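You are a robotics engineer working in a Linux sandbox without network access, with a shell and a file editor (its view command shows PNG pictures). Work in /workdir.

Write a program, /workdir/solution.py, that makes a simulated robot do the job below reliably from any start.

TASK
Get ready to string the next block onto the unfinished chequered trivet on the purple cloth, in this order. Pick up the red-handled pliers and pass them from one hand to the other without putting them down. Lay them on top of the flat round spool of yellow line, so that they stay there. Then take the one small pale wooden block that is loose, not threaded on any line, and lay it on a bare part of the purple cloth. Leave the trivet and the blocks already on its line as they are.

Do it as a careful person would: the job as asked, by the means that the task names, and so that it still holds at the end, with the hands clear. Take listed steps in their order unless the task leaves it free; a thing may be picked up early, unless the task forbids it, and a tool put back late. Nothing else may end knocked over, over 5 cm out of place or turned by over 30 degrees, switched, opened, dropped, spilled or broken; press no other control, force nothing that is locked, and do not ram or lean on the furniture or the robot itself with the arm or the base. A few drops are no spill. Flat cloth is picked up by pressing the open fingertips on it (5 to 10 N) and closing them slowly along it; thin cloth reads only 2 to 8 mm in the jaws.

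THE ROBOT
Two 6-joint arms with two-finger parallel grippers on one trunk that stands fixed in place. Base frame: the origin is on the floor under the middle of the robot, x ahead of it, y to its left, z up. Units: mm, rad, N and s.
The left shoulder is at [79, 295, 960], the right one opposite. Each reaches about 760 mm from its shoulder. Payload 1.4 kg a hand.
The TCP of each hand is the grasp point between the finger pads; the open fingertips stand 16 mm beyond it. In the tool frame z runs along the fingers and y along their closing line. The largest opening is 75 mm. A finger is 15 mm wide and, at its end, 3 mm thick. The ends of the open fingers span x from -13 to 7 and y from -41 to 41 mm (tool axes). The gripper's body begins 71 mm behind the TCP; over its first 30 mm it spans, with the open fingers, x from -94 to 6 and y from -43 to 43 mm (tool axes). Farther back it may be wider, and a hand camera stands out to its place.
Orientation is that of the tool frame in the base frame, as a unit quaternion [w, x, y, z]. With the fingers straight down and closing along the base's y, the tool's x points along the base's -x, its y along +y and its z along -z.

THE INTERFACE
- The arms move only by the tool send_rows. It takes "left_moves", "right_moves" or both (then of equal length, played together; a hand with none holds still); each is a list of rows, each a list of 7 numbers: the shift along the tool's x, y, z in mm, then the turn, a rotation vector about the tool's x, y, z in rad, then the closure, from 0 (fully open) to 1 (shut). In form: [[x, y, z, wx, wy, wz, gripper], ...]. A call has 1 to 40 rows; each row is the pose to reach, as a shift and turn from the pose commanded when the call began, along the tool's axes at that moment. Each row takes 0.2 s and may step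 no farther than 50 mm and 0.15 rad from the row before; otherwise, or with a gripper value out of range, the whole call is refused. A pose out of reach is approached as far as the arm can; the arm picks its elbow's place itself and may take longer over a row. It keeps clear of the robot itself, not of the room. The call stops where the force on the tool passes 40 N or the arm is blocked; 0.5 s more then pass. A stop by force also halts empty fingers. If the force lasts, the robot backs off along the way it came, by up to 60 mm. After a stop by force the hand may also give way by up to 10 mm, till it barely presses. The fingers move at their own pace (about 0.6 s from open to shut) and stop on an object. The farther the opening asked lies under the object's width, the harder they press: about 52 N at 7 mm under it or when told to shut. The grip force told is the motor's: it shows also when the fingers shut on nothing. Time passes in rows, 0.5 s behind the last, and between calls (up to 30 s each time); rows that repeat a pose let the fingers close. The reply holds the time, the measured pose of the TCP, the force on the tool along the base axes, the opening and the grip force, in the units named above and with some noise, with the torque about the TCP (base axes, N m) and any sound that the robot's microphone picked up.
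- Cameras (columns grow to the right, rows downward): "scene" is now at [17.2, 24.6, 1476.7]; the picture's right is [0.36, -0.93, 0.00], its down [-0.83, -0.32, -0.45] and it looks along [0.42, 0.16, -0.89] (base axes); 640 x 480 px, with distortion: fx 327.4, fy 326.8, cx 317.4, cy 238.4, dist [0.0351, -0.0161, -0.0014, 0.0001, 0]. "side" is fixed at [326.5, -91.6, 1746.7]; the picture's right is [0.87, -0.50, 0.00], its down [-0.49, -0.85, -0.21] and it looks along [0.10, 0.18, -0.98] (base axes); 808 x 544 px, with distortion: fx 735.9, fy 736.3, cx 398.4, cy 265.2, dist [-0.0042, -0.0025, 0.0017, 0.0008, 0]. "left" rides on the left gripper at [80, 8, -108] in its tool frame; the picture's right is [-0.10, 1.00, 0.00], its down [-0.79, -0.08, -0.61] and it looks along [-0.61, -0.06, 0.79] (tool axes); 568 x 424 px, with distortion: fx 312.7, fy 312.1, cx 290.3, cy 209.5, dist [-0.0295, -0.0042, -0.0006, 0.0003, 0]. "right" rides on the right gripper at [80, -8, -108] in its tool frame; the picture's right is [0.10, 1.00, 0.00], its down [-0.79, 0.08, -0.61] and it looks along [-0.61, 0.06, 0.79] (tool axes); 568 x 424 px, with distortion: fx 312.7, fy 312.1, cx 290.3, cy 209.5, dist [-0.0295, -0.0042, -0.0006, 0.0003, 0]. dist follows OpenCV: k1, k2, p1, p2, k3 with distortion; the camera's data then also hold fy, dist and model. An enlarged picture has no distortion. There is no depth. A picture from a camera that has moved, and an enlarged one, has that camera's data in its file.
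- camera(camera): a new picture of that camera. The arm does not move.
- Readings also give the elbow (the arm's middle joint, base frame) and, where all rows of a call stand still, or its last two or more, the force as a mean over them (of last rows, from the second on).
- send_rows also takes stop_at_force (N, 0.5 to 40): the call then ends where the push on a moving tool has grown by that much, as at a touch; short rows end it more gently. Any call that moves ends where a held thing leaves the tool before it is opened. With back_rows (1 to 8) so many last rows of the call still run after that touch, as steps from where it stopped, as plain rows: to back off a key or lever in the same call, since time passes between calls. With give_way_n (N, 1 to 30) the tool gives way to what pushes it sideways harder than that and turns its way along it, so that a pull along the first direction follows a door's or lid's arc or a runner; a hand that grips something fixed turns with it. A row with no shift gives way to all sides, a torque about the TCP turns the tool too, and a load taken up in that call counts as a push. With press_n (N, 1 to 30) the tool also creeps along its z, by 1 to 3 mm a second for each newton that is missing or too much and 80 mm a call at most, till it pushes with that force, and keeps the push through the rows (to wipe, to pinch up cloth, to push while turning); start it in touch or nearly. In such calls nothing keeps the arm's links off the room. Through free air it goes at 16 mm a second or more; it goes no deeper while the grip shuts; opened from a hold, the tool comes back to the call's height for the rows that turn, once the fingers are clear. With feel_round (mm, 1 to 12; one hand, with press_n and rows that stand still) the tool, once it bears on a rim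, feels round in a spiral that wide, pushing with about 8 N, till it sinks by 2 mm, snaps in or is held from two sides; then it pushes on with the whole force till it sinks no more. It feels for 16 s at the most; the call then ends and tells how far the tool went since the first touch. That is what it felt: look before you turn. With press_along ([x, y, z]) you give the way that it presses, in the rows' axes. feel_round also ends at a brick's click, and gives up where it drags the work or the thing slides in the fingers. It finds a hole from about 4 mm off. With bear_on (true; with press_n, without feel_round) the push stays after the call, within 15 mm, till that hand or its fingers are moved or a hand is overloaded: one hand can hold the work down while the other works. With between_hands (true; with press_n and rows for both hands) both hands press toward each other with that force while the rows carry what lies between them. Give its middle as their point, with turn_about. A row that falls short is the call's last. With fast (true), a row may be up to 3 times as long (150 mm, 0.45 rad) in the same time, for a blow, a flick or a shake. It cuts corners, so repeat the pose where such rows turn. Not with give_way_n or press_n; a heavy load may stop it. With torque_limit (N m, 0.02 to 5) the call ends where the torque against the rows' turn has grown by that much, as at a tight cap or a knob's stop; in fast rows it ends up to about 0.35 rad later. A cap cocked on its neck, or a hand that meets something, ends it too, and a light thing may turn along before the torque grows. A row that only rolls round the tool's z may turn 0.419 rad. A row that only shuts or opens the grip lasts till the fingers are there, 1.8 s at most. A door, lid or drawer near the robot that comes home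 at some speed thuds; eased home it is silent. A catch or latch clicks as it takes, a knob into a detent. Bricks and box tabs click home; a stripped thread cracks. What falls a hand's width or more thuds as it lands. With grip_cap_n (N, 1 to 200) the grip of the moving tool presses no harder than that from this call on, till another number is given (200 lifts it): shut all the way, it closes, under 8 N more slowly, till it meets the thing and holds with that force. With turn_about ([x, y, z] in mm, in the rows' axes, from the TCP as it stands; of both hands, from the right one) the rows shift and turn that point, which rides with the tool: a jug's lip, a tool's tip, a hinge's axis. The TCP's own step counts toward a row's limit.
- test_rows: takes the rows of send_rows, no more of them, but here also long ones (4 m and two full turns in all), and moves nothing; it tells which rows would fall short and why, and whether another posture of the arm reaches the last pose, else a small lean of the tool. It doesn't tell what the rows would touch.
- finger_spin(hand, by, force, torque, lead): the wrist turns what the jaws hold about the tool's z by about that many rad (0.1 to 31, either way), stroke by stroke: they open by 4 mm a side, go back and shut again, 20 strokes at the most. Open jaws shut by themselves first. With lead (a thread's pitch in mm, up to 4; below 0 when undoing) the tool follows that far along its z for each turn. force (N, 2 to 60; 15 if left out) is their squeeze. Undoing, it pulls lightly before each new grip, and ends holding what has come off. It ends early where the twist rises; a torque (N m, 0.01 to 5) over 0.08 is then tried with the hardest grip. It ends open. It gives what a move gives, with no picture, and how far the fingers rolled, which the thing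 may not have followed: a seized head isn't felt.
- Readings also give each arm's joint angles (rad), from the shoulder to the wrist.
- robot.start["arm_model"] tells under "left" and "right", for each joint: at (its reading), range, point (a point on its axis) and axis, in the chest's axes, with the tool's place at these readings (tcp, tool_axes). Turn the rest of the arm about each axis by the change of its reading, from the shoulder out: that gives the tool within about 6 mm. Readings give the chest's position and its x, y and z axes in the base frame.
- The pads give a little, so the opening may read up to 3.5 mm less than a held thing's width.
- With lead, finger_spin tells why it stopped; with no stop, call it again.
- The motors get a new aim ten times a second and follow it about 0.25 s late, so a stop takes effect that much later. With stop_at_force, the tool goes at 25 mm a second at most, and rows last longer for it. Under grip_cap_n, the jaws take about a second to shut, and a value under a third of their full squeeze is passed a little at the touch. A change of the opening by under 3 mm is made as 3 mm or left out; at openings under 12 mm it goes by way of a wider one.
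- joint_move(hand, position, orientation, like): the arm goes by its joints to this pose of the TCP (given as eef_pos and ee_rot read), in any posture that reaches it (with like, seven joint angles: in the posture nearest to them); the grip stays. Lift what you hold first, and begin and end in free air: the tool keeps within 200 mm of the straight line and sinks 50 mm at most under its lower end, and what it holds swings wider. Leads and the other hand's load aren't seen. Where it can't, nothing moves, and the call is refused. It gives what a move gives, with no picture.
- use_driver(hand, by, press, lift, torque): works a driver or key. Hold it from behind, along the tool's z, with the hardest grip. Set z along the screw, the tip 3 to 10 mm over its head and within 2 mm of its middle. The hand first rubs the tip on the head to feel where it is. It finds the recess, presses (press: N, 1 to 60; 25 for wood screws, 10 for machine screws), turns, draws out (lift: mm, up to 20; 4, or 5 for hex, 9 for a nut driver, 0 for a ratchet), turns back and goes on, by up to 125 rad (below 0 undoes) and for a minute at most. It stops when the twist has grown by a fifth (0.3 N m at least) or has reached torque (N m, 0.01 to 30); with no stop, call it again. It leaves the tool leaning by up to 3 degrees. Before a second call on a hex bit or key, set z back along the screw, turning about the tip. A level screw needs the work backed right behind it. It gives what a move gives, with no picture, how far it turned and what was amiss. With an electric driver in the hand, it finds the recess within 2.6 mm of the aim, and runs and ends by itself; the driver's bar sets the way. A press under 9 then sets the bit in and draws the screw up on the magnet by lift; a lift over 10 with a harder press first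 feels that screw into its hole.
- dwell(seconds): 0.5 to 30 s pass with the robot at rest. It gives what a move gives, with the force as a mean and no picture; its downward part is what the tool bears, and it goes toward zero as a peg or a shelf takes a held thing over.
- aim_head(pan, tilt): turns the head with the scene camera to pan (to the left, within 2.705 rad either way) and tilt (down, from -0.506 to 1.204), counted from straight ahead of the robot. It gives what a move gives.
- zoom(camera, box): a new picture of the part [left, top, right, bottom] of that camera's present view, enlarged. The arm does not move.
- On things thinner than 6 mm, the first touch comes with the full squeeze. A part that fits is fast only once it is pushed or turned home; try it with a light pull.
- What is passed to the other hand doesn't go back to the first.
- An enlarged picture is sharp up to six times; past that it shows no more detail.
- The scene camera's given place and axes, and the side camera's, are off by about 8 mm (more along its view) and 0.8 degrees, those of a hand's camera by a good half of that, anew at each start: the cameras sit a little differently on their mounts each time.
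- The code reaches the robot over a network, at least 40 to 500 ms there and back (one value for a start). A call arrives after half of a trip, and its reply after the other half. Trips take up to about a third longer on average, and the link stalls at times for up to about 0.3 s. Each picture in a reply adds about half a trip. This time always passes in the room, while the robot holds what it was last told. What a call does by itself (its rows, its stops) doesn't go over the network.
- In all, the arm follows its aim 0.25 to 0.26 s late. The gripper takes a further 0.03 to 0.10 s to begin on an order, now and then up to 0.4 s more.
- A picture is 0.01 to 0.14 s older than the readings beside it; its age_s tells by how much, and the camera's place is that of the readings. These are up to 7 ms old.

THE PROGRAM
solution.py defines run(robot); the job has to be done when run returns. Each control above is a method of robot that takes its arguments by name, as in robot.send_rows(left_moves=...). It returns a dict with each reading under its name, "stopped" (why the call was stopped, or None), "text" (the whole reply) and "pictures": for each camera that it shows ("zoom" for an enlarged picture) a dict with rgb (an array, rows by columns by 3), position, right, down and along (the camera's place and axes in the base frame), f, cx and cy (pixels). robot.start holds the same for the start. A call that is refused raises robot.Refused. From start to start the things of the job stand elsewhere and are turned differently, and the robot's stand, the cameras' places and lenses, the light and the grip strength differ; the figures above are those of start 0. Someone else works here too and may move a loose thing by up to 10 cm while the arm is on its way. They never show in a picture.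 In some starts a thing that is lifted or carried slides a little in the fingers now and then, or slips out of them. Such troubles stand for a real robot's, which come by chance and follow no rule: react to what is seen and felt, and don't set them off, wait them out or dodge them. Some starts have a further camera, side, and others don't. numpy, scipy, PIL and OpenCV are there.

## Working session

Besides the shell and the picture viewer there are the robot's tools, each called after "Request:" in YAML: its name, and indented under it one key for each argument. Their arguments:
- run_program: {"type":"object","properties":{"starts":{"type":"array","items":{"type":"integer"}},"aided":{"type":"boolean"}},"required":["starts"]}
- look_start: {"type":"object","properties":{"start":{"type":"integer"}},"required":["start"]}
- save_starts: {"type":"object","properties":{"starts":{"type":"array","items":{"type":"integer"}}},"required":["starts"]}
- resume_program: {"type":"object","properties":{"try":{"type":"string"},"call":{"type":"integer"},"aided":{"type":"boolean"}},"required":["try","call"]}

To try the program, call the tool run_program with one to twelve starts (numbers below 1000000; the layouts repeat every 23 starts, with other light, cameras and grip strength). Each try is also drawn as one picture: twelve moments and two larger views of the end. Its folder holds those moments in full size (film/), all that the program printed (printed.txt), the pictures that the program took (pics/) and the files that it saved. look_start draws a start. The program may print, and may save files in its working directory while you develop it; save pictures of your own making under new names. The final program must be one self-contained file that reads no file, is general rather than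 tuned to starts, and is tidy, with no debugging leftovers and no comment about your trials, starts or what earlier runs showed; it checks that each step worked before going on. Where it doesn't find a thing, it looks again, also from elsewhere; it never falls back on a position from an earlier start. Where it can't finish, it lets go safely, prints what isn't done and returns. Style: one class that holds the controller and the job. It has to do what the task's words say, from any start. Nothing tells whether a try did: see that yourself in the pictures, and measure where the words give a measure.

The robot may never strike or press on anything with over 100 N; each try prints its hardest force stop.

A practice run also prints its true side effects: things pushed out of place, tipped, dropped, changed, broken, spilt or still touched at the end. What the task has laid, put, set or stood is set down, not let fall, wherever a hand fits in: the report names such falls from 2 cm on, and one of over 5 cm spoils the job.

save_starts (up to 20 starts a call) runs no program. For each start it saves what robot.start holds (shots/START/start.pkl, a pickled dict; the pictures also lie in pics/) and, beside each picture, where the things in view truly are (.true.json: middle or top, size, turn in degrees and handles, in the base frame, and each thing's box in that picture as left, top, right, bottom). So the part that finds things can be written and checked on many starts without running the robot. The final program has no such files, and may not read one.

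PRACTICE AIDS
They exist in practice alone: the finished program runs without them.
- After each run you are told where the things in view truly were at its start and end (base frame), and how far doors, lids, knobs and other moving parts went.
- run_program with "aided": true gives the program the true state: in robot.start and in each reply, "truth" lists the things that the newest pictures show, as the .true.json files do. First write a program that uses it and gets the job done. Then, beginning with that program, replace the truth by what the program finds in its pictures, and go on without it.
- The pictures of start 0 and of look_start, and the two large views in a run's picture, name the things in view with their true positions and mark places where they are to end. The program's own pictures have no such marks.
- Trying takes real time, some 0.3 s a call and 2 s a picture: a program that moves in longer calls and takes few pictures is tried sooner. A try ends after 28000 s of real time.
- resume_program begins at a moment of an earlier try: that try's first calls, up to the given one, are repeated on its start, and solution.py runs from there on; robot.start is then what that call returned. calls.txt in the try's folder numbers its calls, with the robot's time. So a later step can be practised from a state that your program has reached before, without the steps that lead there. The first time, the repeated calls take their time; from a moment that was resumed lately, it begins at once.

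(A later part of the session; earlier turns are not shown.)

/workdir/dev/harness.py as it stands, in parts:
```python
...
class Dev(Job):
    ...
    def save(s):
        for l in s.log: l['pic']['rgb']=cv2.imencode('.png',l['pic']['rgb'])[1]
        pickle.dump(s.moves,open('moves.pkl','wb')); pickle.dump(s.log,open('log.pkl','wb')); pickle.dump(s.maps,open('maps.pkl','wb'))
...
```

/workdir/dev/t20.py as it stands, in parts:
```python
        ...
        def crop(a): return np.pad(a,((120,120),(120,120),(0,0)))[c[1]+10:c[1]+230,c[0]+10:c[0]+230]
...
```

Request:
run_program:
  starts: [155,166,167,168,169,170,171,172,173,174,175,176]

```text
start 155: the program ran to its end; ended at 369 s after 114 calls; force stops 0; side effects: none; picture: runs/032_start155/film.png
truly, at the start (base frame, mm): pliers middle [358.0, 454.0, 768.0], turned 103.0 degrees; line spool middle [540.0, -102.0, 771.0], turned 49.0 degrees; pale wooden block middle [703.0, 55.0, 764.0], turned 67.0 degrees; microfibre cloth middle [562.0, 216.0, 761.0], its own corners [[527.0, 336.0, 762.0], [452.0, 153.0, 762.0], [598.0, 93.0, 762.0], [672.0, 282.0, 762.0]], 100% lying open; spool line middle [490.0, -136.0, 763.0]; threading needle middle [518.0, 34.0, 761.0], turned -35.0 degrees; working line middle [495.0, 116.0, 762.0]; outer strung block middle [517.0, 160.0, 766.0], turned -3.0 degrees; block pair middle [527.0, 290.0, 767.0], turned to 0.1 degrees (shut 0.0, open 16.0); block pair middle [497.0, 191.0, 767.0], turned to -0.1 degrees (shut 0.0, open 16.0); block pair middle [520.0, 265.0, 767.0], turned to 0.0 degrees (shut 0.0, open 16.0); inner strung block middle [523.0, 186.0, 766.0], turned -17.0 degrees; block pair middle [552.0, 282.0, 766.0], turned to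 0.1 degrees (shut 0.0, open 16.0); block pair middle [547.0, 176.0, 766.0], turned to -0.1 degrees (shut 0.0, open 16.0); block pair middle [512.0, 241.0, 767.0], turned to -1.5 degrees (shut 0.0, open 16.0); block pair middle [505.0, 216.0, 767.0], turned to -0.1 degrees (shut 0.0, open 16.0)
truly, at the end (base frame, mm): pliers middle [540.0, -92.0, 790.0], turned 8.0 degrees; line spool middle [543.0, -101.0, 771.0], turned 48.0 degrees; pale wooden block middle [578.0, 127.0, 767.0], turned 85.0 degrees; microfibre cloth middle [563.0, 215.0, 761.0], its own corners [[527.0, 336.0, 762.0], [455.0, 151.0, 762.0], [600.0, 93.0, 762.0], [672.0, 280.0, 762.0]], 100% lying open; spool line middle [492.0, -135.0, 763.0]
truly, parts that move: block pair turns from 0 (shut) to 16 (open) degrees: 0.1 at the start, 0.1 to 0.1 on the way, 0.1 at the end; block pair turns from 0 (shut) to 16 (open) degrees: -0.1 at the start, -0.1 to -0 on the way, -0 at the end; block pair turns from 0 (shut) to 16 (open) degrees: 0 at the start, 0 to 0 on the way, 0 at the end; block pair turns from 0 (shut) to 16 (open) degrees: 0.1 at the start, 0 to 0.1 on the way, 0 at the end; block pair turns from 0 (shut) to 16 (open) degrees: -0.1 at the start, -0.1 to -0.1 on the way, -0.1 at the end; block pair turns from 0 (shut) to 16 (open) degrees: -1.5 at the start, -1.5 to -1.5 on the way, -1.5 at the end; block pair turns from 0 (shut) to 16 (open) degrees: -0.1 at the start, -0.1 to -0.1 on the way, -0.1 at the end; block pair turns from 0 (shut) to 16 (open) degrees: -0.1 at the start, -0.1 to -0 on the way, -0 at the end

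start 166: the program ran to its end; ended at 403 s after 125 calls; force stops 0; side effects: none; picture: runs/032_start166/film.png
truly, at the start (base frame, mm): pliers middle [228.0, 334.0, 768.0], turned -47.0 degrees; line spool middle [602.0, 40.0, 771.0], turned 57.0 degrees; pale wooden block middle [709.0, 131.0, 764.0], turned 30.0 degrees; microfibre cloth middle [491.0, 216.0, 761.0], its own corners [[456.0, 336.0, 762.0], [381.0, 153.0, 762.0], [527.0, 93.0, 762.0], [601.0, 282.0, 762.0]], 100% lying open; block pair middle [427.0, 191.0, 767.0], turned to -0.1 degrees (shut 0.0, open 16.0); block pair middle [434.0, 216.0, 767.0], turned to -0.1 degrees (shut 0.0, open 16.0); block pair middle [442.0, 241.0, 767.0], turned to -1.5 degrees (shut 0.0, open 16.0); block pair middle [449.0, 265.0, 767.0], turned to 0.0 degrees (shut 0.0, open 16.0); inner strung block middle [452.0, 186.0, 766.0], turned -17.0 degrees; block pair middle [459.0, 208.0, 766.0], turned to -0.1 degrees (shut 0.0, open 16.0); outer strung block middle [446.0, 160.0, 766.0], turned -3.0 degrees; block pair middle [457.0, 290.0, 767.0], turned to 0.1 degrees (shut 0.0, open 16.0); block pair middle [466.0, 233.0, 766.0], turned to -0.8 degrees (shut 0.0, open 16.0); block pair middle [474.0, 258.0, 766.0], turned to 0.0 degrees (shut 0.0, open 16.0); working line middle [424.0, 116.0, 762.0]; block pair middle [476.0, 176.0, 766.0], turned to -0.1 degrees (shut 0.0, open 16.0)
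truly, at the end (base frame, mm): pliers middle [597.0, 45.0, 790.0], turned 30.0 degrees; line spool middle [605.0, 41.0, 771.0], turned 57.0 degrees; pale wooden block middle [511.0, 121.0, 771.0], turned -33.0 degrees; microfibre cloth middle [491.0, 215.0, 761.0], its own corners [[457.0, 336.0, 762.0], [381.0, 153.0, 762.0], [524.0, 93.0, 762.0], [601.0, 280.0, 762.0]], 100% lying open; rubber stamp middle [682.0, -307.0, 797.0], turned -135.0 degrees
truly, parts that move: block pair turns from 0 (shut) to 16 (open) degrees: -0.1 at the start, -0.1 to -0.1 on the way, -0.1 at the end; block pair turns from 0 (shut) to 16 (open) degrees: -0.1 at the start, -0.1 to -0.1 on the way, -0.1 at the end; block pair turns from 0 (shut) to 16 (open) degrees: -1.5 at the start, -1.5 to -1.5 on the way, -1.5 at the end; block pair turns from 0 (shut) to 16 (open) degrees: 0 at the start, 0 to 0.1 on the way, 0.1 at the end; block pair turns from 0 (shut) to 16 (open) degrees: -0.1 at the start, -0.1 to -0.1 on the way, -0.1 at the end; block pair turns from 0 (shut) to 16 (open) degrees: 0.1 at the start, 0.1 to 0.1 on the way, 0.1 at the end; block pair turns from 0 (shut) to 16 (open) degrees: -0.8 at the start, -0.8 to -0.8 on the way, -0.8 at the end; block pair turns from 0 (shut) to 16 (open) degrees: 0 at the start, 0 to 0 on the way, 0 at the end

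start 167: the program ran to its end; ended at 365 s after 115 calls; force stops 0; side effects: none; picture: runs/032_start167/film.png
truly, at the start (base frame, mm): pliers middle [369.0, 412.0, 768.0], turned 160.0 degrees; line spool middle [537.0, -39.0, 771.0], turned 101.0 degrees; pale wooden block middle [643.0, 47.0, 764.0], turned -141.0 degrees; microfibre cloth middle [491.0, 216.0, 761.0], its own corners [[456.0, 336.0, 762.0], [381.0, 153.0, 762.0], [527.0, 93.0, 762.0], [601.0, 282.0, 762.0]], 100% lying open; threading needle middle [447.0, 34.0, 761.0], turned -35.0 degrees; block pair middle [427.0, 191.0, 767.0], turned to -0.1 degrees (shut 0.0, open 16.0); block pair middle [434.0, 216.0, 767.0], turned to -0.1 degrees (shut 0.0, open 16.0); block pair middle [442.0, 241.0, 767.0], turned to -1.5 degrees (shut 0.0, open 16.0); inner strung block middle [452.0, 186.0, 766.0], turned -17.0 degrees; outer strung block middle [446.0, 160.0, 766.0], turned -3.0 degrees; block pair middle [449.0, 265.0, 767.0], turned to 0.0 degrees (shut 0.0, open 16.0); block pair middle [459.0, 208.0, 766.0], turned to -0.1 degrees (shut 0.0, open 16.0); block pair middle [466.0, 233.0, 766.0], turned to -0.8 degrees (shut 0.0, open 16.0); working line middle [424.0, 116.0, 762.0]; block pair middle [457.0, 290.0, 767.0], turned to 0.1 degrees (shut 0.0, open 16.0); spool line middle [534.0, -100.0, 764.0]
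truly, at the end (base frame, mm): pliers middle [530.0, -30.0, 790.0], turned 10.0 degrees; line spool middle [539.0, -38.0, 771.0], turned 102.0 degrees; pale wooden block middle [509.0, 123.0, 767.0], turned -129.0 degrees; microfibre cloth middle [492.0, 215.0, 761.0], its own corners [[456.0, 336.0, 762.0], [384.0, 152.0, 762.0], [528.0, 93.0, 762.0], [601.0, 281.0, 762.0]], 100% lying open; spool line middle [538.0, -99.0, 764.0]; rubber stamp middle [682.0, -308.0, 797.0], turned -135.0 degrees; block pair middle [457.0, 290.0, 767.0], turned to 0.1 degrees (shut 0.0, open 16.0)
truly, parts that move: block pair turns from 0 (shut) to 16 (open) degrees: -0.1 at the start, -0.1 to -0 on the way, -0 at the end; block pair turns from 0 (shut) to 16 (open) degrees: -0.1 at the start, -0.1 to -0.1 on the way, -0.1 at the end; block pair turns from 0 (shut) to 16 (open) degrees: -1.5 at the start, -1.5 to -1.5 on the way, -1.5 at the end; block pair turns from 0 (shut) to 16 (open) degrees: 0 at the start, 0 to 0 on the way, 0 at the end; block pair turns from 0 (shut) to 16 (open) degrees: -0.1 at the start, -0.1 to -0.1 on the way, -0.1 at the end; block pair turns from 0 (shut) to 16 (open) degrees: -0.8 at the start, -0.8 to -0.8 on the way, -0.8 at the end; block pair turns from 0 (shut) to 16 (open) degrees: 0.1 at the start, 0.1 to 0.1 on the way, 0.1 at the end; block pair turns from 0 (shut) to 16 (open) degrees: -0.1 at the start, -0.1 to -0.1 on the way, -0.1 at the end

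start 168: the program ran to its end; ended at 349 s after 115 calls; force stops 0; side effects: none; picture: runs/032_start168/film.png
truly, at the start (base frame, mm): pliers middle [228.0, 317.0, 768.0], turned -46.0 degrees; line spool middle [557.0, -103.0, 771.0], turned 35.0 degrees; pale wooden block middle [709.0, -11.0, 764.0], turned 85.0 degrees; microfibre cloth middle [562.0, 216.0, 761.0], its own corners [[527.0, 336.0, 762.0], [452.0, 153.0, 762.0], [598.0, 93.0, 762.0], [672.0, 282.0, 762.0]], 100% lying open; spool line middle [500.0, -124.0, 763.0]; block pair middle [497.0, 191.0, 767.0], turned to -0.1 degrees (shut 0.0, open 16.0); block pair middle [505.0, 216.0, 767.0], turned to -0.1 degrees (shut 0.0, open 16.0); block pair middle [512.0, 241.0, 767.0], turned to -1.5 degrees (shut 0.0, open 16.0); working line middle [495.0, 116.0, 762.0]; outer strung block middle [517.0, 160.0, 766.0], turned -3.0 degrees; inner strung block middle [523.0, 186.0, 766.0], turned -17.0 degrees; block pair middle [530.0, 208.0, 766.0], turned to -0.1 degrees (shut 0.0, open 16.0); block pair middle [520.0, 265.0, 767.0], turned to 0.0 degrees (shut 0.0, open 16.0); block pair middle [537.0, 233.0, 766.0], turned to -0.8 degrees (shut 0.0, open 16.0); block pair middle [547.0, 176.0, 766.0], turned to -0.1 degrees (shut 0.0, open 16.0); block pair middle [527.0, 290.0, 767.0], turned to 0.1 degrees (shut 0.0, open 16.0)
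truly, at the end (base frame, mm): pliers middle [547.0, -97.0, 790.0], turned 29.0 degrees; line spool middle [558.0, -102.0, 771.0], turned 35.0 degrees; pale wooden block middle [581.0, 124.0, 767.0], turned 91.0 degrees; microfibre cloth middle [563.0, 215.0, 761.0], its own corners [[527.0, 336.0, 762.0], [455.0, 151.0, 762.0], [599.0, 93.0, 762.0], [672.0, 282.0, 762.0]], 100% lying open; spool line middle [501.0, -125.0, 763.0]
truly, parts that move: block pair turns from 0 (shut) to 16 (open) degrees: -0.1 at the start, -0.1 to -0 on the way, -0 at the end; block pair turns from 0 (shut) to 16 (open) degrees: -0.1 at the start, -0.1 to -0 on the way, -0 at the end; block pair turns from 0 (shut) to 16 (open) degrees: -1.5 at the start, -1.5 to -1.5 on the way, -1.5 at the end; block pair turns from 0 (shut) to 16 (open) degrees: -0.1 at the start, -0.1 to -0 on the way, -0 at the end; block pair turns from 0 (shut) to 16 (open) degrees: 0 at the start, 0 to 0.1 on the way, 0.1 at the end; block pair turns from 0 (shut) to 16 (open) degrees: -0.8 at the start, -0.8 to -0.8 on the way, -0.8 at the end; block pair turns from 0 (shut) to 16 (open) degrees: -0.1 at the start, -0.1 to -0 on the way, -0 at the end; block pair turns from 0 (shut) to 16 (open) degrees: 0.1 at the start, 0.1 to 0.1 on the way, 0.1 at the end

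start 169: the program ran to its end; ended at 437 s after 142 calls; force stops 0; side effects: none; picture: runs/032_start169/film.png
truly, at the start (base frame, mm): pliers middle [322.0, 296.0, 768.0], turned -93.0 degrees; line spool middle [618.0, -54.0, 771.0], turned 124.0 degrees; pale wooden block middle [711.0, -13.0, 764.0], turned -103.0 degrees; microfibre cloth middle [562.0, 216.0, 761.0], its own corners [[527.0, 336.0, 762.0], [452.0, 153.0, 762.0], [598.0, 93.0, 762.0], [672.0, 282.0, 762.0]], 100% lying open; working line middle [495.0, 116.0, 762.0]; block pair middle [497.0, 191.0, 767.0], turned to -0.1 degrees (shut 0.0, open 16.0); outer strung block middle [517.0, 160.0, 766.0], turned -3.0 degrees; block pair middle [505.0, 216.0, 767.0], turned to -0.1 degrees (shut 0.0, open 16.0); inner strung block middle [523.0, 186.0, 766.0], turned -17.0 degrees; block pair middle [512.0, 241.0, 767.0], turned to -1.5 degrees (shut 0.0, open 16.0); block pair middle [530.0, 208.0, 766.0], turned to -0.1 degrees (shut 0.0, open 16.0); block pair middle [547.0, 176.0, 766.0], turned to -0.1 degrees (shut 0.0, open 16.0); block pair middle [537.0, 233.0, 766.0], turned to -0.8 degrees (shut 0.0, open 16.0); block pair middle [520.0, 265.0, 767.0], turned to 0.0 degrees (shut 0.0, open 16.0); block pair middle [554.0, 201.0, 766.0], turned to -0.1 degrees (shut 0.0, open 16.0); threading needle middle [518.0, 34.0, 761.0], turned -35.0 degrees
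truly, at the end (base frame, mm): pliers middle [610.0, -48.0, 790.0], turned 29.0 degrees; line spool middle [620.0, -53.0, 771.0], turned 123.0 degrees; pale wooden block middle [572.0, 126.0, 767.0], turned -110.0 degrees; microfibre cloth middle [562.0, 216.0, 761.0], its own corners [[527.0, 336.0, 762.0], [454.0, 152.0, 762.0], [599.0, 94.0, 762.0], [672.0, 282.0, 762.0]], 100% lying open
truly, parts that move: block pair turns from 0 (shut) to 16 (open) degrees: -0.1 at the start, -0.1 to -0 on the way, -0 at the end; block pair turns from 0 (shut) to 16 (open) degrees: -0.1 at the start, -0.1 to -0 on the way, -0 at the end; block pair turns from 0 (shut) to 16 (open) degrees: -1.5 at the start, -1.5 to -1.5 on the way, -1.5 at the end; block pair turns from 0 (shut) to 16 (open) degrees: -0.1 at the start, -0.1 to -0 on the way, -0 at the end; block pair turns from 0 (shut) to 16 (open) degrees: -0.1 at the start, -0.1 to -0 on the way, -0 at the end; block pair turns from 0 (shut) to 16 (open) degrees: -0.8 at the start, -0.8 to -0.8 on the way, -0.8 at the end; block pair turns from 0 (shut) to 16 (open) degrees: 0 at the start, 0 to 0.1 on the way, 0.1 at the end; block pair turns from 0 (shut) to 16 (open) degrees: -0.1 at the start, -0.1 to -0 on the way, -0 at the end

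start 170: the program ran to its end; ended at 349 s after 106 calls; force stops 0; side effects: none; picture: runs/032_start170/film.png
truly, at the start (base frame, mm): pliers middle [261.0, 399.0, 768.0], turned -41.0 degrees; line spool middle [462.0, -33.0, 771.0], turned 138.0 degrees; pale wooden block middle [648.0, 144.0, 764.0], turned 164.0 degrees; microfibre cloth middle [456.0, 251.0, 761.0], its own corners [[421.0, 371.0, 762.0], [345.0, 188.0, 762.0], [492.0, 129.0, 762.0], [566.0, 317.0, 762.0]], 100% lying open; block pair middle [391.0, 226.0, 767.0], turned to -0.1 degrees (shut 0.0, open 16.0); block pair middle [399.0, 251.0, 767.0], turned to -0.1 degrees (shut 0.0, open 16.0); block pair middle [406.0, 276.0, 767.0], turned to -1.5 degrees (shut 0.0, open 16.0); inner strung block middle [417.0, 221.0, 766.0], turned -17.0 degrees; outer strung block middle [410.0, 196.0, 766.0], turned -3.0 degrees; block pair middle [424.0, 244.0, 766.0], turned to -0.1 degrees (shut 0.0, open 16.0); working line middle [389.0, 152.0, 762.0]; block pair middle [414.0, 301.0, 767.0], turned to 0.0 degrees (shut 0.0, open 16.0); block pair middle [431.0, 268.0, 766.0], turned to -0.8 degrees (shut 0.0, open 16.0); block pair middle [441.0, 212.0, 766.0], turned to -0.1 degrees (shut 0.0, open 16.0); block pair middle [448.0, 236.0, 766.0], turned to -0.1 degrees (shut 0.0, open 16.0); block pair middle [438.0, 293.0, 766.0], turned to 0.0 degrees (shut 0.0, open 16.0)
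truly, at the end (base frame, mm): pliers middle [455.0, -23.0, 790.0], turned 1.0 degrees; line spool middle [463.0, -32.0, 771.0], turned 138.0 degrees; pale wooden block middle [478.0, 157.0, 767.0], turned 171.0 degrees; microfibre cloth middle [458.0, 250.0, 761.0], its own corners [[420.0, 370.0, 762.0], [352.0, 185.0, 762.0], [496.0, 129.0, 762.0], [566.0, 318.0, 762.0]], 100% lying open; spool line middle [497.0, -83.0, 764.0]; block pair middle [421.0, 325.0, 767.0], turned to 0.0 degrees (shut 0.0, open 16.0); rubber stamp middle [647.0, -272.0, 797.0], turned -135.0 degrees; block pair middle [414.0, 300.0, 767.0], turned to 0.0 degrees (shut 0.0, open 16.0); block pair middle [406.0, 275.0, 767.0], turned to -1.5 degrees (shut 0.0, open 16.0); block pair middle [446.0, 317.0, 766.0], turned to 0.0 degrees (shut 0.0, open 16.0); block pair middle [399.0, 250.0, 767.0], turned to -0.0 degrees (shut 0.0, open 16.0); block pair middle [438.0, 292.0, 766.0], turned to 0.0 degrees (shut 0.0, open 16.0); block pair middle [431.0, 268.0, 766.0], turned to -0.8 degrees (shut 0.0, open 16.0); block pair middle [392.0, 225.0, 767.0], turned to -0.0 degrees (shut 0.0, open 16.0)
truly, parts that move: block pair turns from 0 (shut) to 16 (open) degrees: -0.1 at the start, -0.1 to -0.1 on the way, -0.1 at the end; block pair turns from 0 (shut) to 16 (open) degrees: -0.1 at the start, -0.1 to -0.1 on the way, -0.1 at the end; block pair turns from 0 (shut) to 16 (open) degrees: -1.5 at the start, -1.5 to -1.5 on the way, -1.5 at the end; block pair turns from 0 (shut) to 16 (open) degrees: -0.1 at the start, -0.1 to -0.1 on the way, -0.1 at the end; block pair turns from 0 (shut) to 16 (open) degrees: 0 at the start, 0 to 0 on the way, 0 at the end; block pair turns from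 0 (shut) to 16 (open) degrees: -0.8 at the start, -0.8 to -0.8 on the way, -0.8 at the end; block pair turns from 0 (shut) to 16 (open) degrees: -0.1 at the start, -0.1 to -0.1 on the way, -0.1 at the end; block pair turns from 0 (shut) to 16 (open) degrees: -0.1 at the start, -0.1 to -0.1 on the way, -0.1 at the end

start 171: the program ran to its end; ended at 401 s after 120 calls; force stops 0; side effects: none; picture: runs/032_start171/film.png
truly, at the start (base frame, mm): pliers middle [271.0, 441.0, 768.0], turned -113.0 degrees; line spool middle [451.0, -52.0, 771.0], turned 62.0 degrees; pale wooden block middle [600.0, 71.0, 764.0], turned 149.0 degrees; microfibre cloth middle [456.0, 251.0, 761.0], its own corners [[421.0, 371.0, 762.0], [345.0, 188.0, 762.0], [492.0, 129.0, 762.0], [566.0, 317.0, 762.0]], 100% lying open; block pair middle [391.0, 226.0, 767.0], turned to -0.1 degrees (shut 0.0, open 16.0); outer strung block middle [410.0, 196.0, 766.0], turned -3.0 degrees; block pair middle [399.0, 251.0, 767.0], turned to -0.1 degrees (shut 0.0, open 16.0); inner strung block middle [417.0, 221.0, 766.0], turned -17.0 degrees; working line middle [389.0, 152.0, 762.0]; block pair middle [424.0, 244.0, 766.0], turned to -0.1 degrees (shut 0.0, open 16.0); block pair middle [406.0, 276.0, 767.0], turned to -1.5 degrees (shut 0.0, open 16.0); block pair middle [441.0, 212.0, 766.0], turned to -0.1 degrees (shut 0.0, open 16.0); block pair middle [431.0, 268.0, 766.0], turned to -0.8 degrees (shut 0.0, open 16.0); spool line middle [411.0, -98.0, 763.0]; block pair middle [448.0, 236.0, 766.0], turned to -0.1 degrees (shut 0.0, open 16.0); block pair middle [414.0, 301.0, 767.0], turned to 0.0 degrees (shut 0.0, open 16.0)
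truly, at the end (base frame, mm): pliers middle [444.0, -43.0, 790.0], turned -1.0 degrees; line spool middle [451.0, -52.0, 771.0], turned 62.0 degrees; pale wooden block middle [474.0, 160.0, 767.0], turned 150.0 degrees; microfibre cloth middle [456.0, 251.0, 761.0], its own corners [[421.0, 371.0, 762.0], [346.0, 188.0, 762.0], [491.0, 129.0, 762.0], [566.0, 317.0, 762.0]], 100% lying open; spool line middle [411.0, -97.0, 763.0]; block pair middle [421.0, 325.0, 767.0], turned to 0.1 degrees (shut 0.0, open 16.0); block pair middle [414.0, 301.0, 767.0], turned to 0.1 degrees (shut 0.0, open 16.0); block pair middle [406.0, 276.0, 767.0], turned to -1.5 degrees (shut 0.0, open 16.0); block pair middle [446.0, 318.0, 766.0], turned to 0.1 degrees (shut 0.0, open 16.0); block pair middle [399.0, 251.0, 767.0], turned to -0.0 degrees (shut 0.0, open 16.0); rubber stamp middle [647.0, -272.0, 797.0], turned -135.0 degrees; block pair middle [438.0, 293.0, 766.0], turned to 0.1 degrees (shut 0.0, open 16.0); block pair middle [391.0, 226.0, 767.0], turned to -0.0 degrees (shut 0.0, open 16.0); block pair middle [431.0, 268.0, 766.0], turned to -0.8 degrees (shut 0.0, open 16.0); block pair middle [471.0, 310.0, 766.0], turned to 0.1 degrees (shut 0.0, open 16.0); block pair middle [424.0, 244.0, 766.0], turned to -0.0 degrees (shut 0.0, open 16.0)
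truly, parts that move: block pair turns from 0 (shut) to 16 (open) degrees: -0.1 at the start, -0.1 to -0 on the way, -0 at the end; block pair turns from 0 (shut) to 16 (open) degrees: -0.1 at the start, -0.1 to -0 on the way, -0 at the end; block pair turns from 0 (shut) to 16 (open) degrees: -0.1 at the start, -0.1 to -0 on the way, -0 at the end; block pair turns from 0 (shut) to 16 (open) degrees: -1.5 at the start, -1.5 to -1.5 on the way, -1.5 at the end; block pair turns from 0 (shut) to 16 (open) degrees: -0.1 at the start, -0.1 to -0 on the way, -0 at the end; block pair turns from 0 (shut) to 16 (open) degrees: -0.8 at the start, -0.8 to -0.8 on the way, -0.8 at the end; block pair turns from 0 (shut) to 16 (open) degrees: -0.1 at the start, -0.1 to -0 on the way, -0 at the end; block pair turns from 0 (shut) to 16 (open) degrees: 0 at the start, 0 to 0.1 on the way, 0.1 at the end

start 172: the program ran to its end; ended at 325 s after 100 calls; force stops 0; side effects: none; picture: runs/032_start172/film.png
truly, at the start (base frame, mm): pliers middle [249.0, 446.0, 768.0], turned -75.0 degrees; line spool middle [498.0, -86.0, 771.0], turned 109.0 degrees; pale wooden block middle [561.0, 46.0, 764.0], turned 63.0 degrees; microfibre cloth middle [491.0, 216.0, 761.0], its own corners [[456.0, 336.0, 762.0], [381.0, 153.0, 762.0], [527.0, 93.0, 762.0], [601.0, 282.0, 762.0]], 100% lying open; threading needle middle [447.0, 34.0, 761.0], turned -35.0 degrees; working line middle [424.0, 116.0, 762.0]; spool line middle [504.0, -147.0, 764.0]; block pair middle [457.0, 290.0, 767.0], turned to 0.1 degrees (shut 0.0, open 16.0); outer strung block middle [446.0, 160.0, 766.0], turned -3.0 degrees; block pair middle [449.0, 265.0, 767.0],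 turned to 0.0 degrees (shut 0.0, open 16.0); block pair middle [481.0, 283.0, 766.0], turned to 0.1 degrees (shut 0.0, open 16.0); block pair middle [427.0, 191.0, 767.0], turned to -0.1 degrees (shut 0.0, open 16.0); block pair middle [442.0, 241.0, 767.0], turned to -1.5 degrees (shut 0.0, open 16.0); block pair middle [474.0, 258.0, 766.0], turned to 0.0 degrees (shut 0.0, open 16.0); inner strung block middle [452.0, 186.0, 766.0], turned -17.0 degrees; block pair middle [506.0, 275.0, 766.0], turned to 0.1 degrees (shut 0.0, open 16.0)
truly, at the end (base frame, mm): pliers middle [494.0, -75.0, 790.0], turned -11.0 degrees; line spool middle [499.0, -86.0, 771.0], turned 109.0 degrees; pale wooden block middle [505.0, 130.0, 767.0], turned 50.0 degrees; microfibre cloth middle [491.0, 216.0, 761.0], its own corners [[456.0, 336.0, 762.0], [381.0, 153.0, 762.0], [527.0, 94.0, 762.0], [601.0, 282.0, 762.0]], 100% lying open; spool line middle [504.0, -146.0, 764.0]; rubber stamp middle [682.0, -307.0, 797.0], turned -135.0 degrees; block pair middle [457.0, 290.0, 767.0], turned to 0.1 degrees (shut 0.0, open 16.0)
truly, parts that move: block pair turns from 0 (shut) to 16 (open) degrees: 0.1 at the start, 0.1 to 0.1 on the way, 0.1 at the end; block pair turns from 0 (shut) to 16 (open) degrees: 0 at the start, 0 to 0 on the way, 0 at the end; block pair turns from 0 (shut) to 16 (open) degrees: 0.1 at the start, 0.1 to 0.1 on the way, 0.1 at the end; block pair turns from 0 (shut) to 16 (open) degrees: -0.1 at the start, -0.1 to -0 on the way, -0 at the end; block pair turns from 0 (shut) to 16 (open) degrees: -1.5 at the start, -1.5 to -1.5 on the way, -1.5 at the end; block pair turns from 0 (shut) to 16 (open) degrees: 0 at the start, 0 to 0 on the way, 0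 at the end; block pair turns from 0 (shut) to 16 (open) degrees: 0.1 at the start, 0.1 to 0.1 on the way, 0.1 at the end; block pair turns from 0 (shut) to 16 (open) degrees: -0.1 at the start, -0.1 to -0 on the way, -0 at the end

start 173: the program ran to its end; ended at 401 s after 116 calls; force stops 0; side effects: none; picture: runs/032_start173/film.png
truly, at the start (base frame, mm): pliers middle [271.0, 432.0, 768.0], turned -25.0 degrees; line spool middle [566.0, -11.0, 771.0], turned -78.0 degrees; pale wooden block middle [676.0, 28.0, 764.0], turned 15.0 degrees; microfibre cloth middle [491.0, 216.0, 761.0], its own corners [[456.0, 336.0, 762.0], [381.0, 153.0, 762.0], [527.0, 93.0, 762.0], [601.0, 282.0, 762.0]], 100% lying open; block pair middle [427.0, 191.0, 767.0], turned to -0.1 degrees (shut 0.0, open 16.0); block pair middle [434.0, 216.0, 767.0], turned to -0.1 degrees (shut 0.0, open 16.0); block pair middle [442.0, 241.0, 767.0], turned to -1.5 degrees (shut 0.0, open 16.0); inner strung block middle [452.0, 186.0, 766.0], turned -17.0 degrees; block pair middle [449.0, 265.0, 767.0], turned to 0.0 degrees (shut 0.0, open 16.0); block pair middle [459.0, 208.0, 766.0], turned to -0.1 degrees (shut 0.0, open 16.0); outer strung block middle [446.0, 160.0, 766.0], turned -3.0 degrees; block pair middle [466.0, 233.0, 766.0], turned to -0.8 degrees (shut 0.0, open 16.0); block pair middle [457.0, 290.0, 767.0], turned to 0.1 degrees (shut 0.0, open 16.0); working line middle [424.0, 116.0, 762.0]; block pair middle [474.0, 258.0, 766.0], turned to 0.0 degrees (shut 0.0, open 16.0); block pair middle [476.0, 176.0, 766.0], turned to -0.1 degrees (shut 0.0, open 16.0)
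truly, at the end (base frame, mm): pliers middle [559.0, -3.0, 790.0], turned 0.0 degrees; line spool middle [568.0, -10.0, 771.0], turned -78.0 degrees; pale wooden block middle [501.0, 126.0, 767.0], turned -2.0 degrees; microfibre cloth middle [491.0, 216.0, 761.0], its own corners [[456.0, 336.0, 762.0], [381.0, 153.0, 762.0], [527.0, 93.0, 762.0], [601.0, 282.0, 762.0]], 100% lying open; rubber stamp middle [682.0, -308.0, 797.0], turned -135.0 degrees; block pair middle [457.0, 290.0, 767.0], turned to 0.1 degrees (shut 0.0, open 16.0); block pair middle [449.0, 265.0, 767.0], turned to 0.1 degrees (shut 0.0, open 16.0)
truly, parts that move: block pair turns from 0 (shut) to 16 (open) degrees: -0.1 at the start, -0.1 to -0 on the way, -0 at the end; block pair turns from 0 (shut) to 16 (open) degrees: -0.1 at the start, -0.1 to -0 on the way, -0 at the end; block pair turns from 0 (shut) to 16 (open) degrees: -1.5 at the start, -1.5 to -1.5 on the way, -1.5 at the end; block pair turns from 0 (shut) to 16 (open) degrees: 0 at the start, 0 to 0.1 on the way, 0.1 at the end; block pair turns from 0 (shut) to 16 (open) degrees: -0.1 at the start, -0.1 to -0 on the way, -0 at the end; block pair turns from 0 (shut) to 16 (open) degrees: -0.8 at the start, -0.8 to -0.8 on the way, -0.8 at the end; block pair turns from 0 (shut) to 16 (open) degrees: 0.1 at the start, 0.1 to 0.1 on the way, 0.1 at the end; block pair turns from 0 (shut) to 16 (open) degrees: 0 at the start, 0 to 0.1 on the way, 0.1 at the end

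start 174: the program ran to its end; ended at 351 s after 121 calls; force stops 0; side effects: none; picture: runs/032_start174/film.png
truly, at the start (base frame, mm): pliers middle [262.0, 303.0, 768.0], turned -165.0 degrees; line spool middle [506.0, -79.0, 771.0], turned -57.0 degrees; pale wooden block middle [662.0, 0.0, 764.0], turned -81.0 degrees; microfibre cloth middle [491.0, 216.0, 761.0], its own corners [[456.0, 336.0, 762.0], [381.0, 153.0, 762.0], [527.0, 93.0, 762.0], [601.0, 282.0, 762.0]], 100% lying open; block pair middle [427.0, 191.0, 767.0], turned to -0.1 degrees (shut 0.0, open 16.0); working line middle [424.0, 116.0, 762.0]; outer strung block middle [446.0, 160.0, 766.0], turned -3.0 degrees; block pair middle [434.0, 216.0, 767.0], turned to -0.1 degrees (shut 0.0, open 16.0); inner strung block middle [452.0, 186.0, 766.0], turned -17.0 degrees; block pair middle [459.0, 208.0, 766.0], turned to -0.1 degrees (shut 0.0, open 16.0); block pair middle [442.0, 241.0, 767.0], turned to -1.5 degrees (shut 0.0, open 16.0); block pair middle [476.0, 176.0, 766.0], turned to -0.1 degrees (shut 0.0, open 16.0); block pair middle [466.0, 233.0, 766.0], turned to -0.8 degrees (shut 0.0, open 16.0); block pair middle [484.0, 201.0, 766.0], turned to -0.1 degrees (shut 0.0, open 16.0); block pair middle [449.0, 265.0, 767.0], turned to 0.0 degrees (shut 0.0, open 16.0); block pair middle [501.0, 169.0, 766.0], turned to -0.1 degrees (shut 0.0, open 16.0)
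truly, at the end (base frame, mm): pliers middle [498.0, -75.0, 790.0], turned 29.0 degrees; line spool middle [506.0, -79.0, 771.0], turned -57.0 degrees; pale wooden block middle [503.0, 131.0, 767.0], turned -73.0 degrees; microfibre cloth middle [492.0, 216.0, 761.0], its own corners [[456.0, 336.0, 762.0], [383.0, 152.0, 762.0], [527.0, 94.0, 762.0], [601.0, 282.0, 762.0]], 100% lying open; spool line middle [486.0, -22.0, 764.0]; rubber stamp middle [682.0, -308.0, 797.0], turned -135.0 degrees
truly, parts that move: block pair turns from 0 (shut) to 16 (open) degrees: -0.1 at the start, -0.1 to -0 on the way, -0 at the end; block pair turns from 0 (shut) to 16 (open) degrees: -0.1 at the start, -0.1 to -0.1 on the way, -0.1 at the end; block pair turns from 0 (shut) to 16 (open) degrees: -0.1 at the start, -0.1 to -0 on the way, -0 at the end; block pair turns from 0 (shut) to 16 (open) degrees: -1.5 at the start, -1.5 to -1.5 on the way, -1.5 at the end; block pair turns from 0 (shut) to 16 (open) degrees: -0.1 at the start, -0.1 to -0 on the way, -0 at the end; block pair turns from 0 (shut) to 16 (open) degrees: -0.8 at the start, -0.8 to -0.8 on the way, -0.8 at the end; block pair turns from 0 (shut) to 16 (open) degrees: -0.1 at the start, -0.1 to -0 on the way, -0 at the end; block pair turns from 0 (shut) to 16 (open) degrees: 0 at the start, 0 to 0 on the way, 0 at the end

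start 175: the program ran to its end; ended at 340 s after 101 calls; force stops 0; side effects: none; picture: runs/032_start175/film.png
truly, at the start (base frame, mm): pliers middle [168.0, 451.0, 768.0], turned -97.0 degrees; line spool middle [407.0, -93.0, 771.0], turned -125.0 degrees; pale wooden block middle [551.0, 161.0, 764.0], turned -34.0 degrees; microfibre cloth middle [420.0, 216.0, 761.0], its own corners [[386.0, 336.0, 762.0], [310.0, 153.0, 762.0], [456.0, 93.0, 762.0], [530.0, 282.0, 762.0]], 100% lying open; threading needle middle [377.0, 34.0, 761.0], turned -35.0 degrees; spool line middle [453.0, -53.0, 764.0]; working line middle [353.0, 116.0, 762.0]; outer strung block middle [375.0, 160.0, 766.0], turned -3.0 degrees; block pair middle [356.0, 191.0, 767.0], turned to -0.1 degrees (shut 0.0, open 16.0); block pair middle [386.0, 290.0, 767.0], turned to 0.1 degrees (shut 0.0, open 16.0); inner strung block middle [381.0, 186.0, 766.0], turned -17.0 degrees; block pair middle [405.0, 176.0, 766.0], turned to -0.1 degrees (shut 0.0, open 16.0); block pair middle [430.0, 169.0, 766.0], turned to -0.1 degrees (shut 0.0, open 16.0); block pair middle [378.0, 265.0, 767.0], turned to 0.0 degrees (shut 0.0, open 16.0); block pair middle [411.0, 283.0, 766.0], turned to 0.1 degrees (shut 0.0, open 16.0); block pair middle [455.0, 161.0, 767.0], turned to -0.1 degrees (shut 0.0, open 16.0)
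truly, at the end (base frame, mm): pliers middle [405.0, -80.0, 790.0], turned -39.0 degrees; line spool middle [407.0, -93.0, 771.0], turned -126.0 degrees; pale wooden block middle [432.0, 127.0, 767.0], turned -28.0 degrees; microfibre cloth middle [420.0, 216.0, 761.0], its own corners [[386.0, 336.0, 762.0], [310.0, 153.0, 762.0], [456.0, 93.0, 762.0], [530.0, 282.0, 762.0]], 100% lying open; rubber stamp middle [612.0, -307.0, 797.0], turned -135.0 degrees; block pair middle [386.0, 290.0, 767.0], turned to 0.1 degrees (shut 0.0, open 16.0); spool line middle [453.0, -53.0, 764.0]; block pair middle [378.0, 265.0, 767.0], turned to 0.1 degrees (shut 0.0, open 16.0); block pair middle [411.0, 283.0, 766.0], turned to 0.1 degrees (shut 0.0, open 16.0); block pair middle [371.0, 241.0, 767.0], turned to -1.5 degrees (shut 0.0, open 16.0); block pair middle [403.0, 258.0, 766.0], turned to 0.1 degrees (shut 0.0, open 16.0); block pair middle [363.0, 216.0, 767.0], turned to -0.0 degrees (shut 0.0, open 16.0); dark wooden block middle [587.0, -118.0, 768.0], turned -16.0 degrees; block pair middle [396.0, 233.0, 766.0], turned to -0.8 degrees (shut 0.0, open 16.0); block pair middle [435.0, 275.0, 766.0], turned to 0.1 degrees (shut 0.0, open 16.0); dark wooden block middle [614.0, -140.0, 768.0], turned -55.0 degrees
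truly, parts that move: block pair turns from 0 (shut) to 16 (open) degrees: -0.1 at the start, -0.1 to -0 on the way, -0 at the end; block pair turns from 0 (shut) to 16 (open) degrees: 0.1 at the start, 0.1 to 0.1 on the way, 0.1 at the end; block pair turns from 0 (shut) to 16 (open) degrees: -0.1 at the start, -0.1 to -0 on the way, -0 at the end; block pair turns from 0 (shut) to 16 (open) degrees: -0.1 at the start, -0.1 to -0 on the way, -0 at the end; block pair turns from 0 (shut) to 16 (open) degrees: 0 at the start, 0 to 0.1 on the way, 0.1 at the end; block pair turns from 0 (shut) to 16 (open) degrees: 0.1 at the start, 0.1 to 0.1 on the way, 0.1 at the end; block pair turns from 0 (shut) to 16 (open) degrees: -0.1 at the start, -0.1 to -0.1 on the way, -0.1 at the end; block pair turns from 0 (shut) to 16 (open) degrees: -0.1 at the start, -0.1 to -0 on the way, -0 at the end

start 176: the program ran to its end; ended at 290 s after 98 calls; force stops 0; side effects: none; picture: runs/032_start176/film.png
truly, at the start (base frame, mm): pliers middle [593.0, 298.0, 768.0], turned -18.0 degrees; line spool middle [498.0, -179.0, 771.0], turned 96.0 degrees; pale wooden block middle [618.0, -202.0, 764.0], turned 94.0 degrees; microfibre cloth middle [550.0, 55.0, 761.0], its own corners [[610.0, 165.0, 762.0], [427.0, 89.0, 762.0], [489.0, -57.0, 762.0], [674.0, 24.0, 762.0]], 100% lying open; dark wooden block middle [432.0, -299.0, 768.0], turned -61.0 degrees; dark wooden block middle [443.0, -328.0, 776.0], turned 4.0 degrees; dark wooden block middle [460.0, -311.0, 776.0], turned -21.0 degrees; dark wooden block middle [453.0, -309.0, 768.0], turned -93.0 degrees; dark wooden block middle [435.0, -334.0, 768.0], turned -100.0 degrees; spool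 line middle [489.0, -239.0, 764.0]; dark wooden block middle [468.0, -308.0, 768.0], turned -96.0 degrees; green dish middle [450.0, -335.0, 772.0], turned 180.0 degrees; dark wooden block middle [450.0, -338.0, 768.0], turned -96.0 degrees; dark wooden block middle [456.0, -345.0, 776.0], turned -14.0 degrees; dark wooden block middle [439.0, -363.0, 776.0], turned -30.0 degrees; threading needle middle [390.0, -42.0, 761.0], turned -80.0 degrees
truly, at the end (base frame, mm): pliers middle [489.0, -173.0, 790.0], turned 0.0 degrees; line spool middle [498.0, -179.0, 771.0], turned 96.0 degrees; pale wooden block middle [489.0, -17.0, 767.0], turned 90.0 degrees; microfibre cloth middle [550.0, 55.0, 761.0], its own corners [[610.0, 165.0, 762.0], [428.0, 88.0, 762.0], [489.0, -56.0, 762.0], [674.0, 24.0, 762.0]], 100% lying open; rubber stamp middle [315.0, -450.0, 797.0], turned 180.0 degrees; dark wooden block middle [439.0, -363.0, 776.0], turned -30.0 degrees; dark wooden block middle [432.0, -362.0, 768.0], turned -99.0 degrees; dark wooden block middle [443.0, -328.0, 776.0], turned 4.0 degrees; dark wooden block middle [435.0, -334.0, 768.0], turned -100.0 degrees; dark wooden block middle [432.0, -299.0, 768.0], turned -61.0 degrees; dark wooden block middle [456.0, -345.0, 776.0], turned -14.0 degrees; dark wooden block middle [446.0, -367.0, 768.0], turned -98.0 degrees; dark wooden block middle [450.0, -338.0, 768.0], turned -96.0 degrees; green dish middle [450.0, -335.0, 772.0], turned 180.0 degrees; dark wooden block middle [460.0, -311.0, 776.0], turned -21.0 degrees; dark wooden block middle [453.0, -309.0, 768.0], turned -93.0 degrees
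truly, parts that move: block pair turns from 0 (shut) to 16 (open) degrees: 0.1 at the start, 0.1 to 0.1 on the way, 0.1 at the end; block pair turns from 0 (shut) to 16 (open) degrees: 0 at the start, 0 to 0 on the way, 0 at the end; block pair turns from 0 (shut) to 16 (open) degrees: 0.1 at the start, 0.1 to 0.1 on the way, 0.1 at the end; block pair turns from 0 (shut) to 16 (open) degrees: 0 at the start, 0 to 0 on the way, 0 at the end; block pair turns from 0 (shut) to 16 (open) degrees: -1.5 at the start, -1.5 to -1.5 on the way, -1.5 at the end; block pair turns from 0 (shut) to 16 (open) degrees: 0.1 at the start, 0.1 to 0.1 on the way, 0.1 at the end; block pair turns from 0 (shut) to 16 (open) degrees: -0.8 at the start, -0.8 to -0.8 on the way, -0.8 at the end; block pair turns from 0 (shut) to 16 (open) degrees: 0 at the start, 0 to 0 on the way, 0 at the end
```

```bash
cd /workdir; for d in runs/032_*; do echo "$d: $(ls $d/pics/*.png | sed -E 's/.*_([a-z]+)\.png/\1/' | cut -c1 | tr -d '\n') $(cat $d/printed.txt)"; done; python - <<'E'
import glob
from PIL import Image, ImageDraw
fs=sorted(glob.glob('runs/032_start166/pics/*.png'))
L=[f for f in fs if 'left' in f][-8:]
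W,H=500,373
im=Image.new('RGB',(W*3,H*3))
for i,f in enumerate(L):
    t=Image.open(f).convert('RGB').crop((160,60,440,269)).resize((W,H),Image.BICUBIC); ImageDraw.Draw(t).text((4,4),f.split('/')[-1],fill='yellow'); im.paste(t,(i%3*W,i//3*H))
im.paste(Image.open(fs[-2]).convert('RGB').resize((W,H)),(2*W,2*H))
im.save('dev/m166.png')
E
```

```text
runs/032_start155: lrsslrszzzzllllllrrrrrrrrrrszzzzlllllllllllllllszzzz 
runs/032_start166: lrsslrszzzzlllllllllllrrrrrrrrrrszzzzlllllllllllllllszzzz 
runs/032_start167: lrsslrszzzzllllllrrrrrrrrrrszzzzlllllllllllllllszzzz 
runs/032_start168: lrsslrszzzzllllllrrrrrrrrrrszzzzlllllllllllllllszzzz 
runs/032_start169: lrsslrszzzzllllllllllllllllrrrrrrrrrrszzzzlllllllllllllllszzzz 
runs/032_start170: lrsslrszzzzlllllllllrrrrrrrrrrszzzzllllllllllszzzz 
runs/032_start171: lrsslrszzzzllllszzzzllllllrrrrrrrrrrszzzzllllllllllszzzz 
runs/032_start172: lrsslrszzzzllllllrrrrrrrrrrszzzzrrrrrrrrrrszzzz 
runs/032_start173: lrsslrszzzzlllllllllllrrrrrrrrrrszzzzllllllllllszzzz 
runs/032_start174: lrsslrszzzzllllllrrrrrrrrrrrrrrrszzzzlllllrrrrrrrrrrszzzz 
runs/032_start175: lrsslrszzzzllllllrrrrrrrrrrszzzzllllllllllszzzz 
runs/032_start176: lrsslrszzzzllllllrrrrrrrrrrszzzzrrrrrrrrrrszzzz 
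```

View /workdir/dev/m166.png

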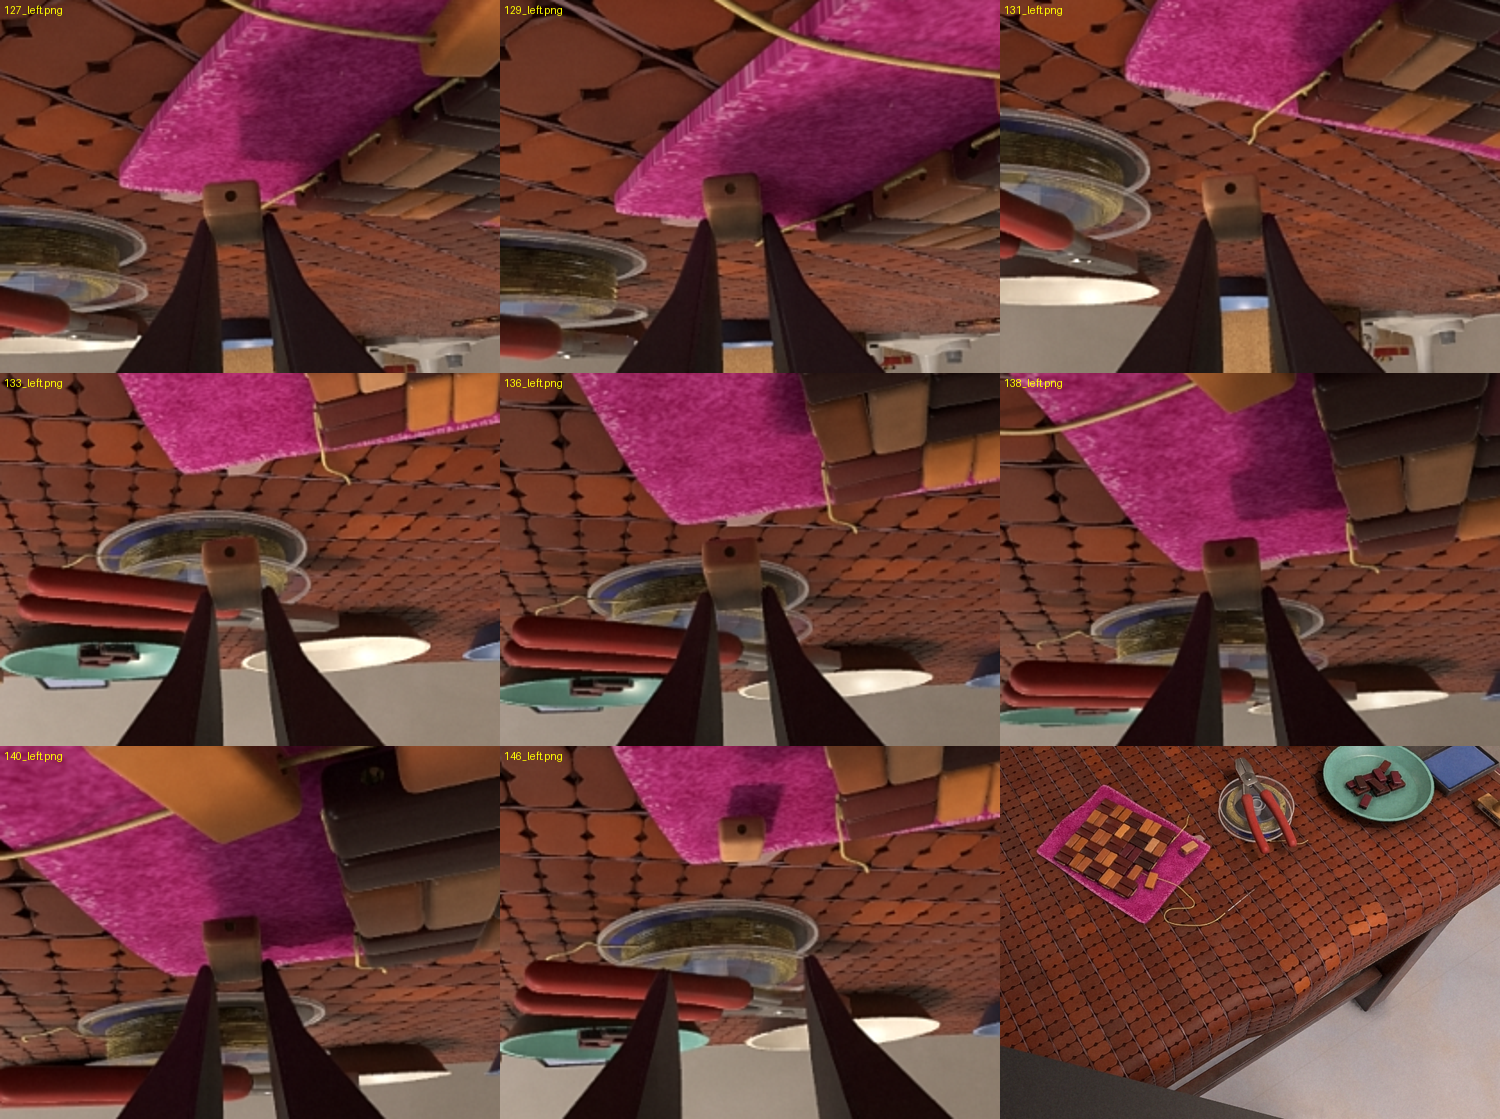

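```bash
cd /workdir && awk 'NR>88{printf "%s:%s:%s ", $1,$2,substr($4,1,4)}' runs/032_start166/calls.txt; echo; python - <<'E'
import glob
from PIL import Image
fs=sorted(glob.glob('runs/032_start166/pics/*.png'))
im=Image.new('RGB',(1200,450))
im.paste(Image.open('runs/032_start166/pics/146_left.png').convert('RGB').crop((230,50,370,155)).resize((600,450),Image.LANCZOS),(0,0))
z=Image.open(fs[-2]).convert('RGB'); w,h=z.size; x,y=int(w*190/500),int(h*101/373)
im.paste(z.crop((x-48,y-36,x+48,y+36)).resize((600,450),Image.LANCZOS),(600,0)); im.save('dev/m166.png')
E
cp solution.py dev/job_v032.py; cat > solution.py <<'E'
def run(robot):
    r = robot.camera(camera="scene")
    T = r["truth"]; T = T["things"] if isinstance(T, dict) else T
    for t in T:
        if t["name"] in ("pale wooden block", "microfibre cloth"): print(t)
E
```

```text
89:330.0:send 90:330.3:came 91:333.7:send 92:337.4:send 93:337.7:came 94:345.7:send 95:346.0:came 96:348.9:send 97:349.2:came 98:352.4:send 99:352.7:came 100:356.4:send 101:356.6:came 102:360.2:send 103:360.5:came 104:366.8:send 105:367.1:came 106:369.8:send 107:370.1:came 108:373.4:send 109:373.7:came 110:377.1:send 111:377.4:came 112:379.7:send 113:380.9:send 114:382.9:send 115:384.1:send 116:386.9:send 117:387.1:came 118:394.1:send 119:399.1:send 120:400.4:aim_ 121:400.7:came 122:401.2:zoom 123:401.6:zoom 124:402.1:zoom 125:402.5:zoom 
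```

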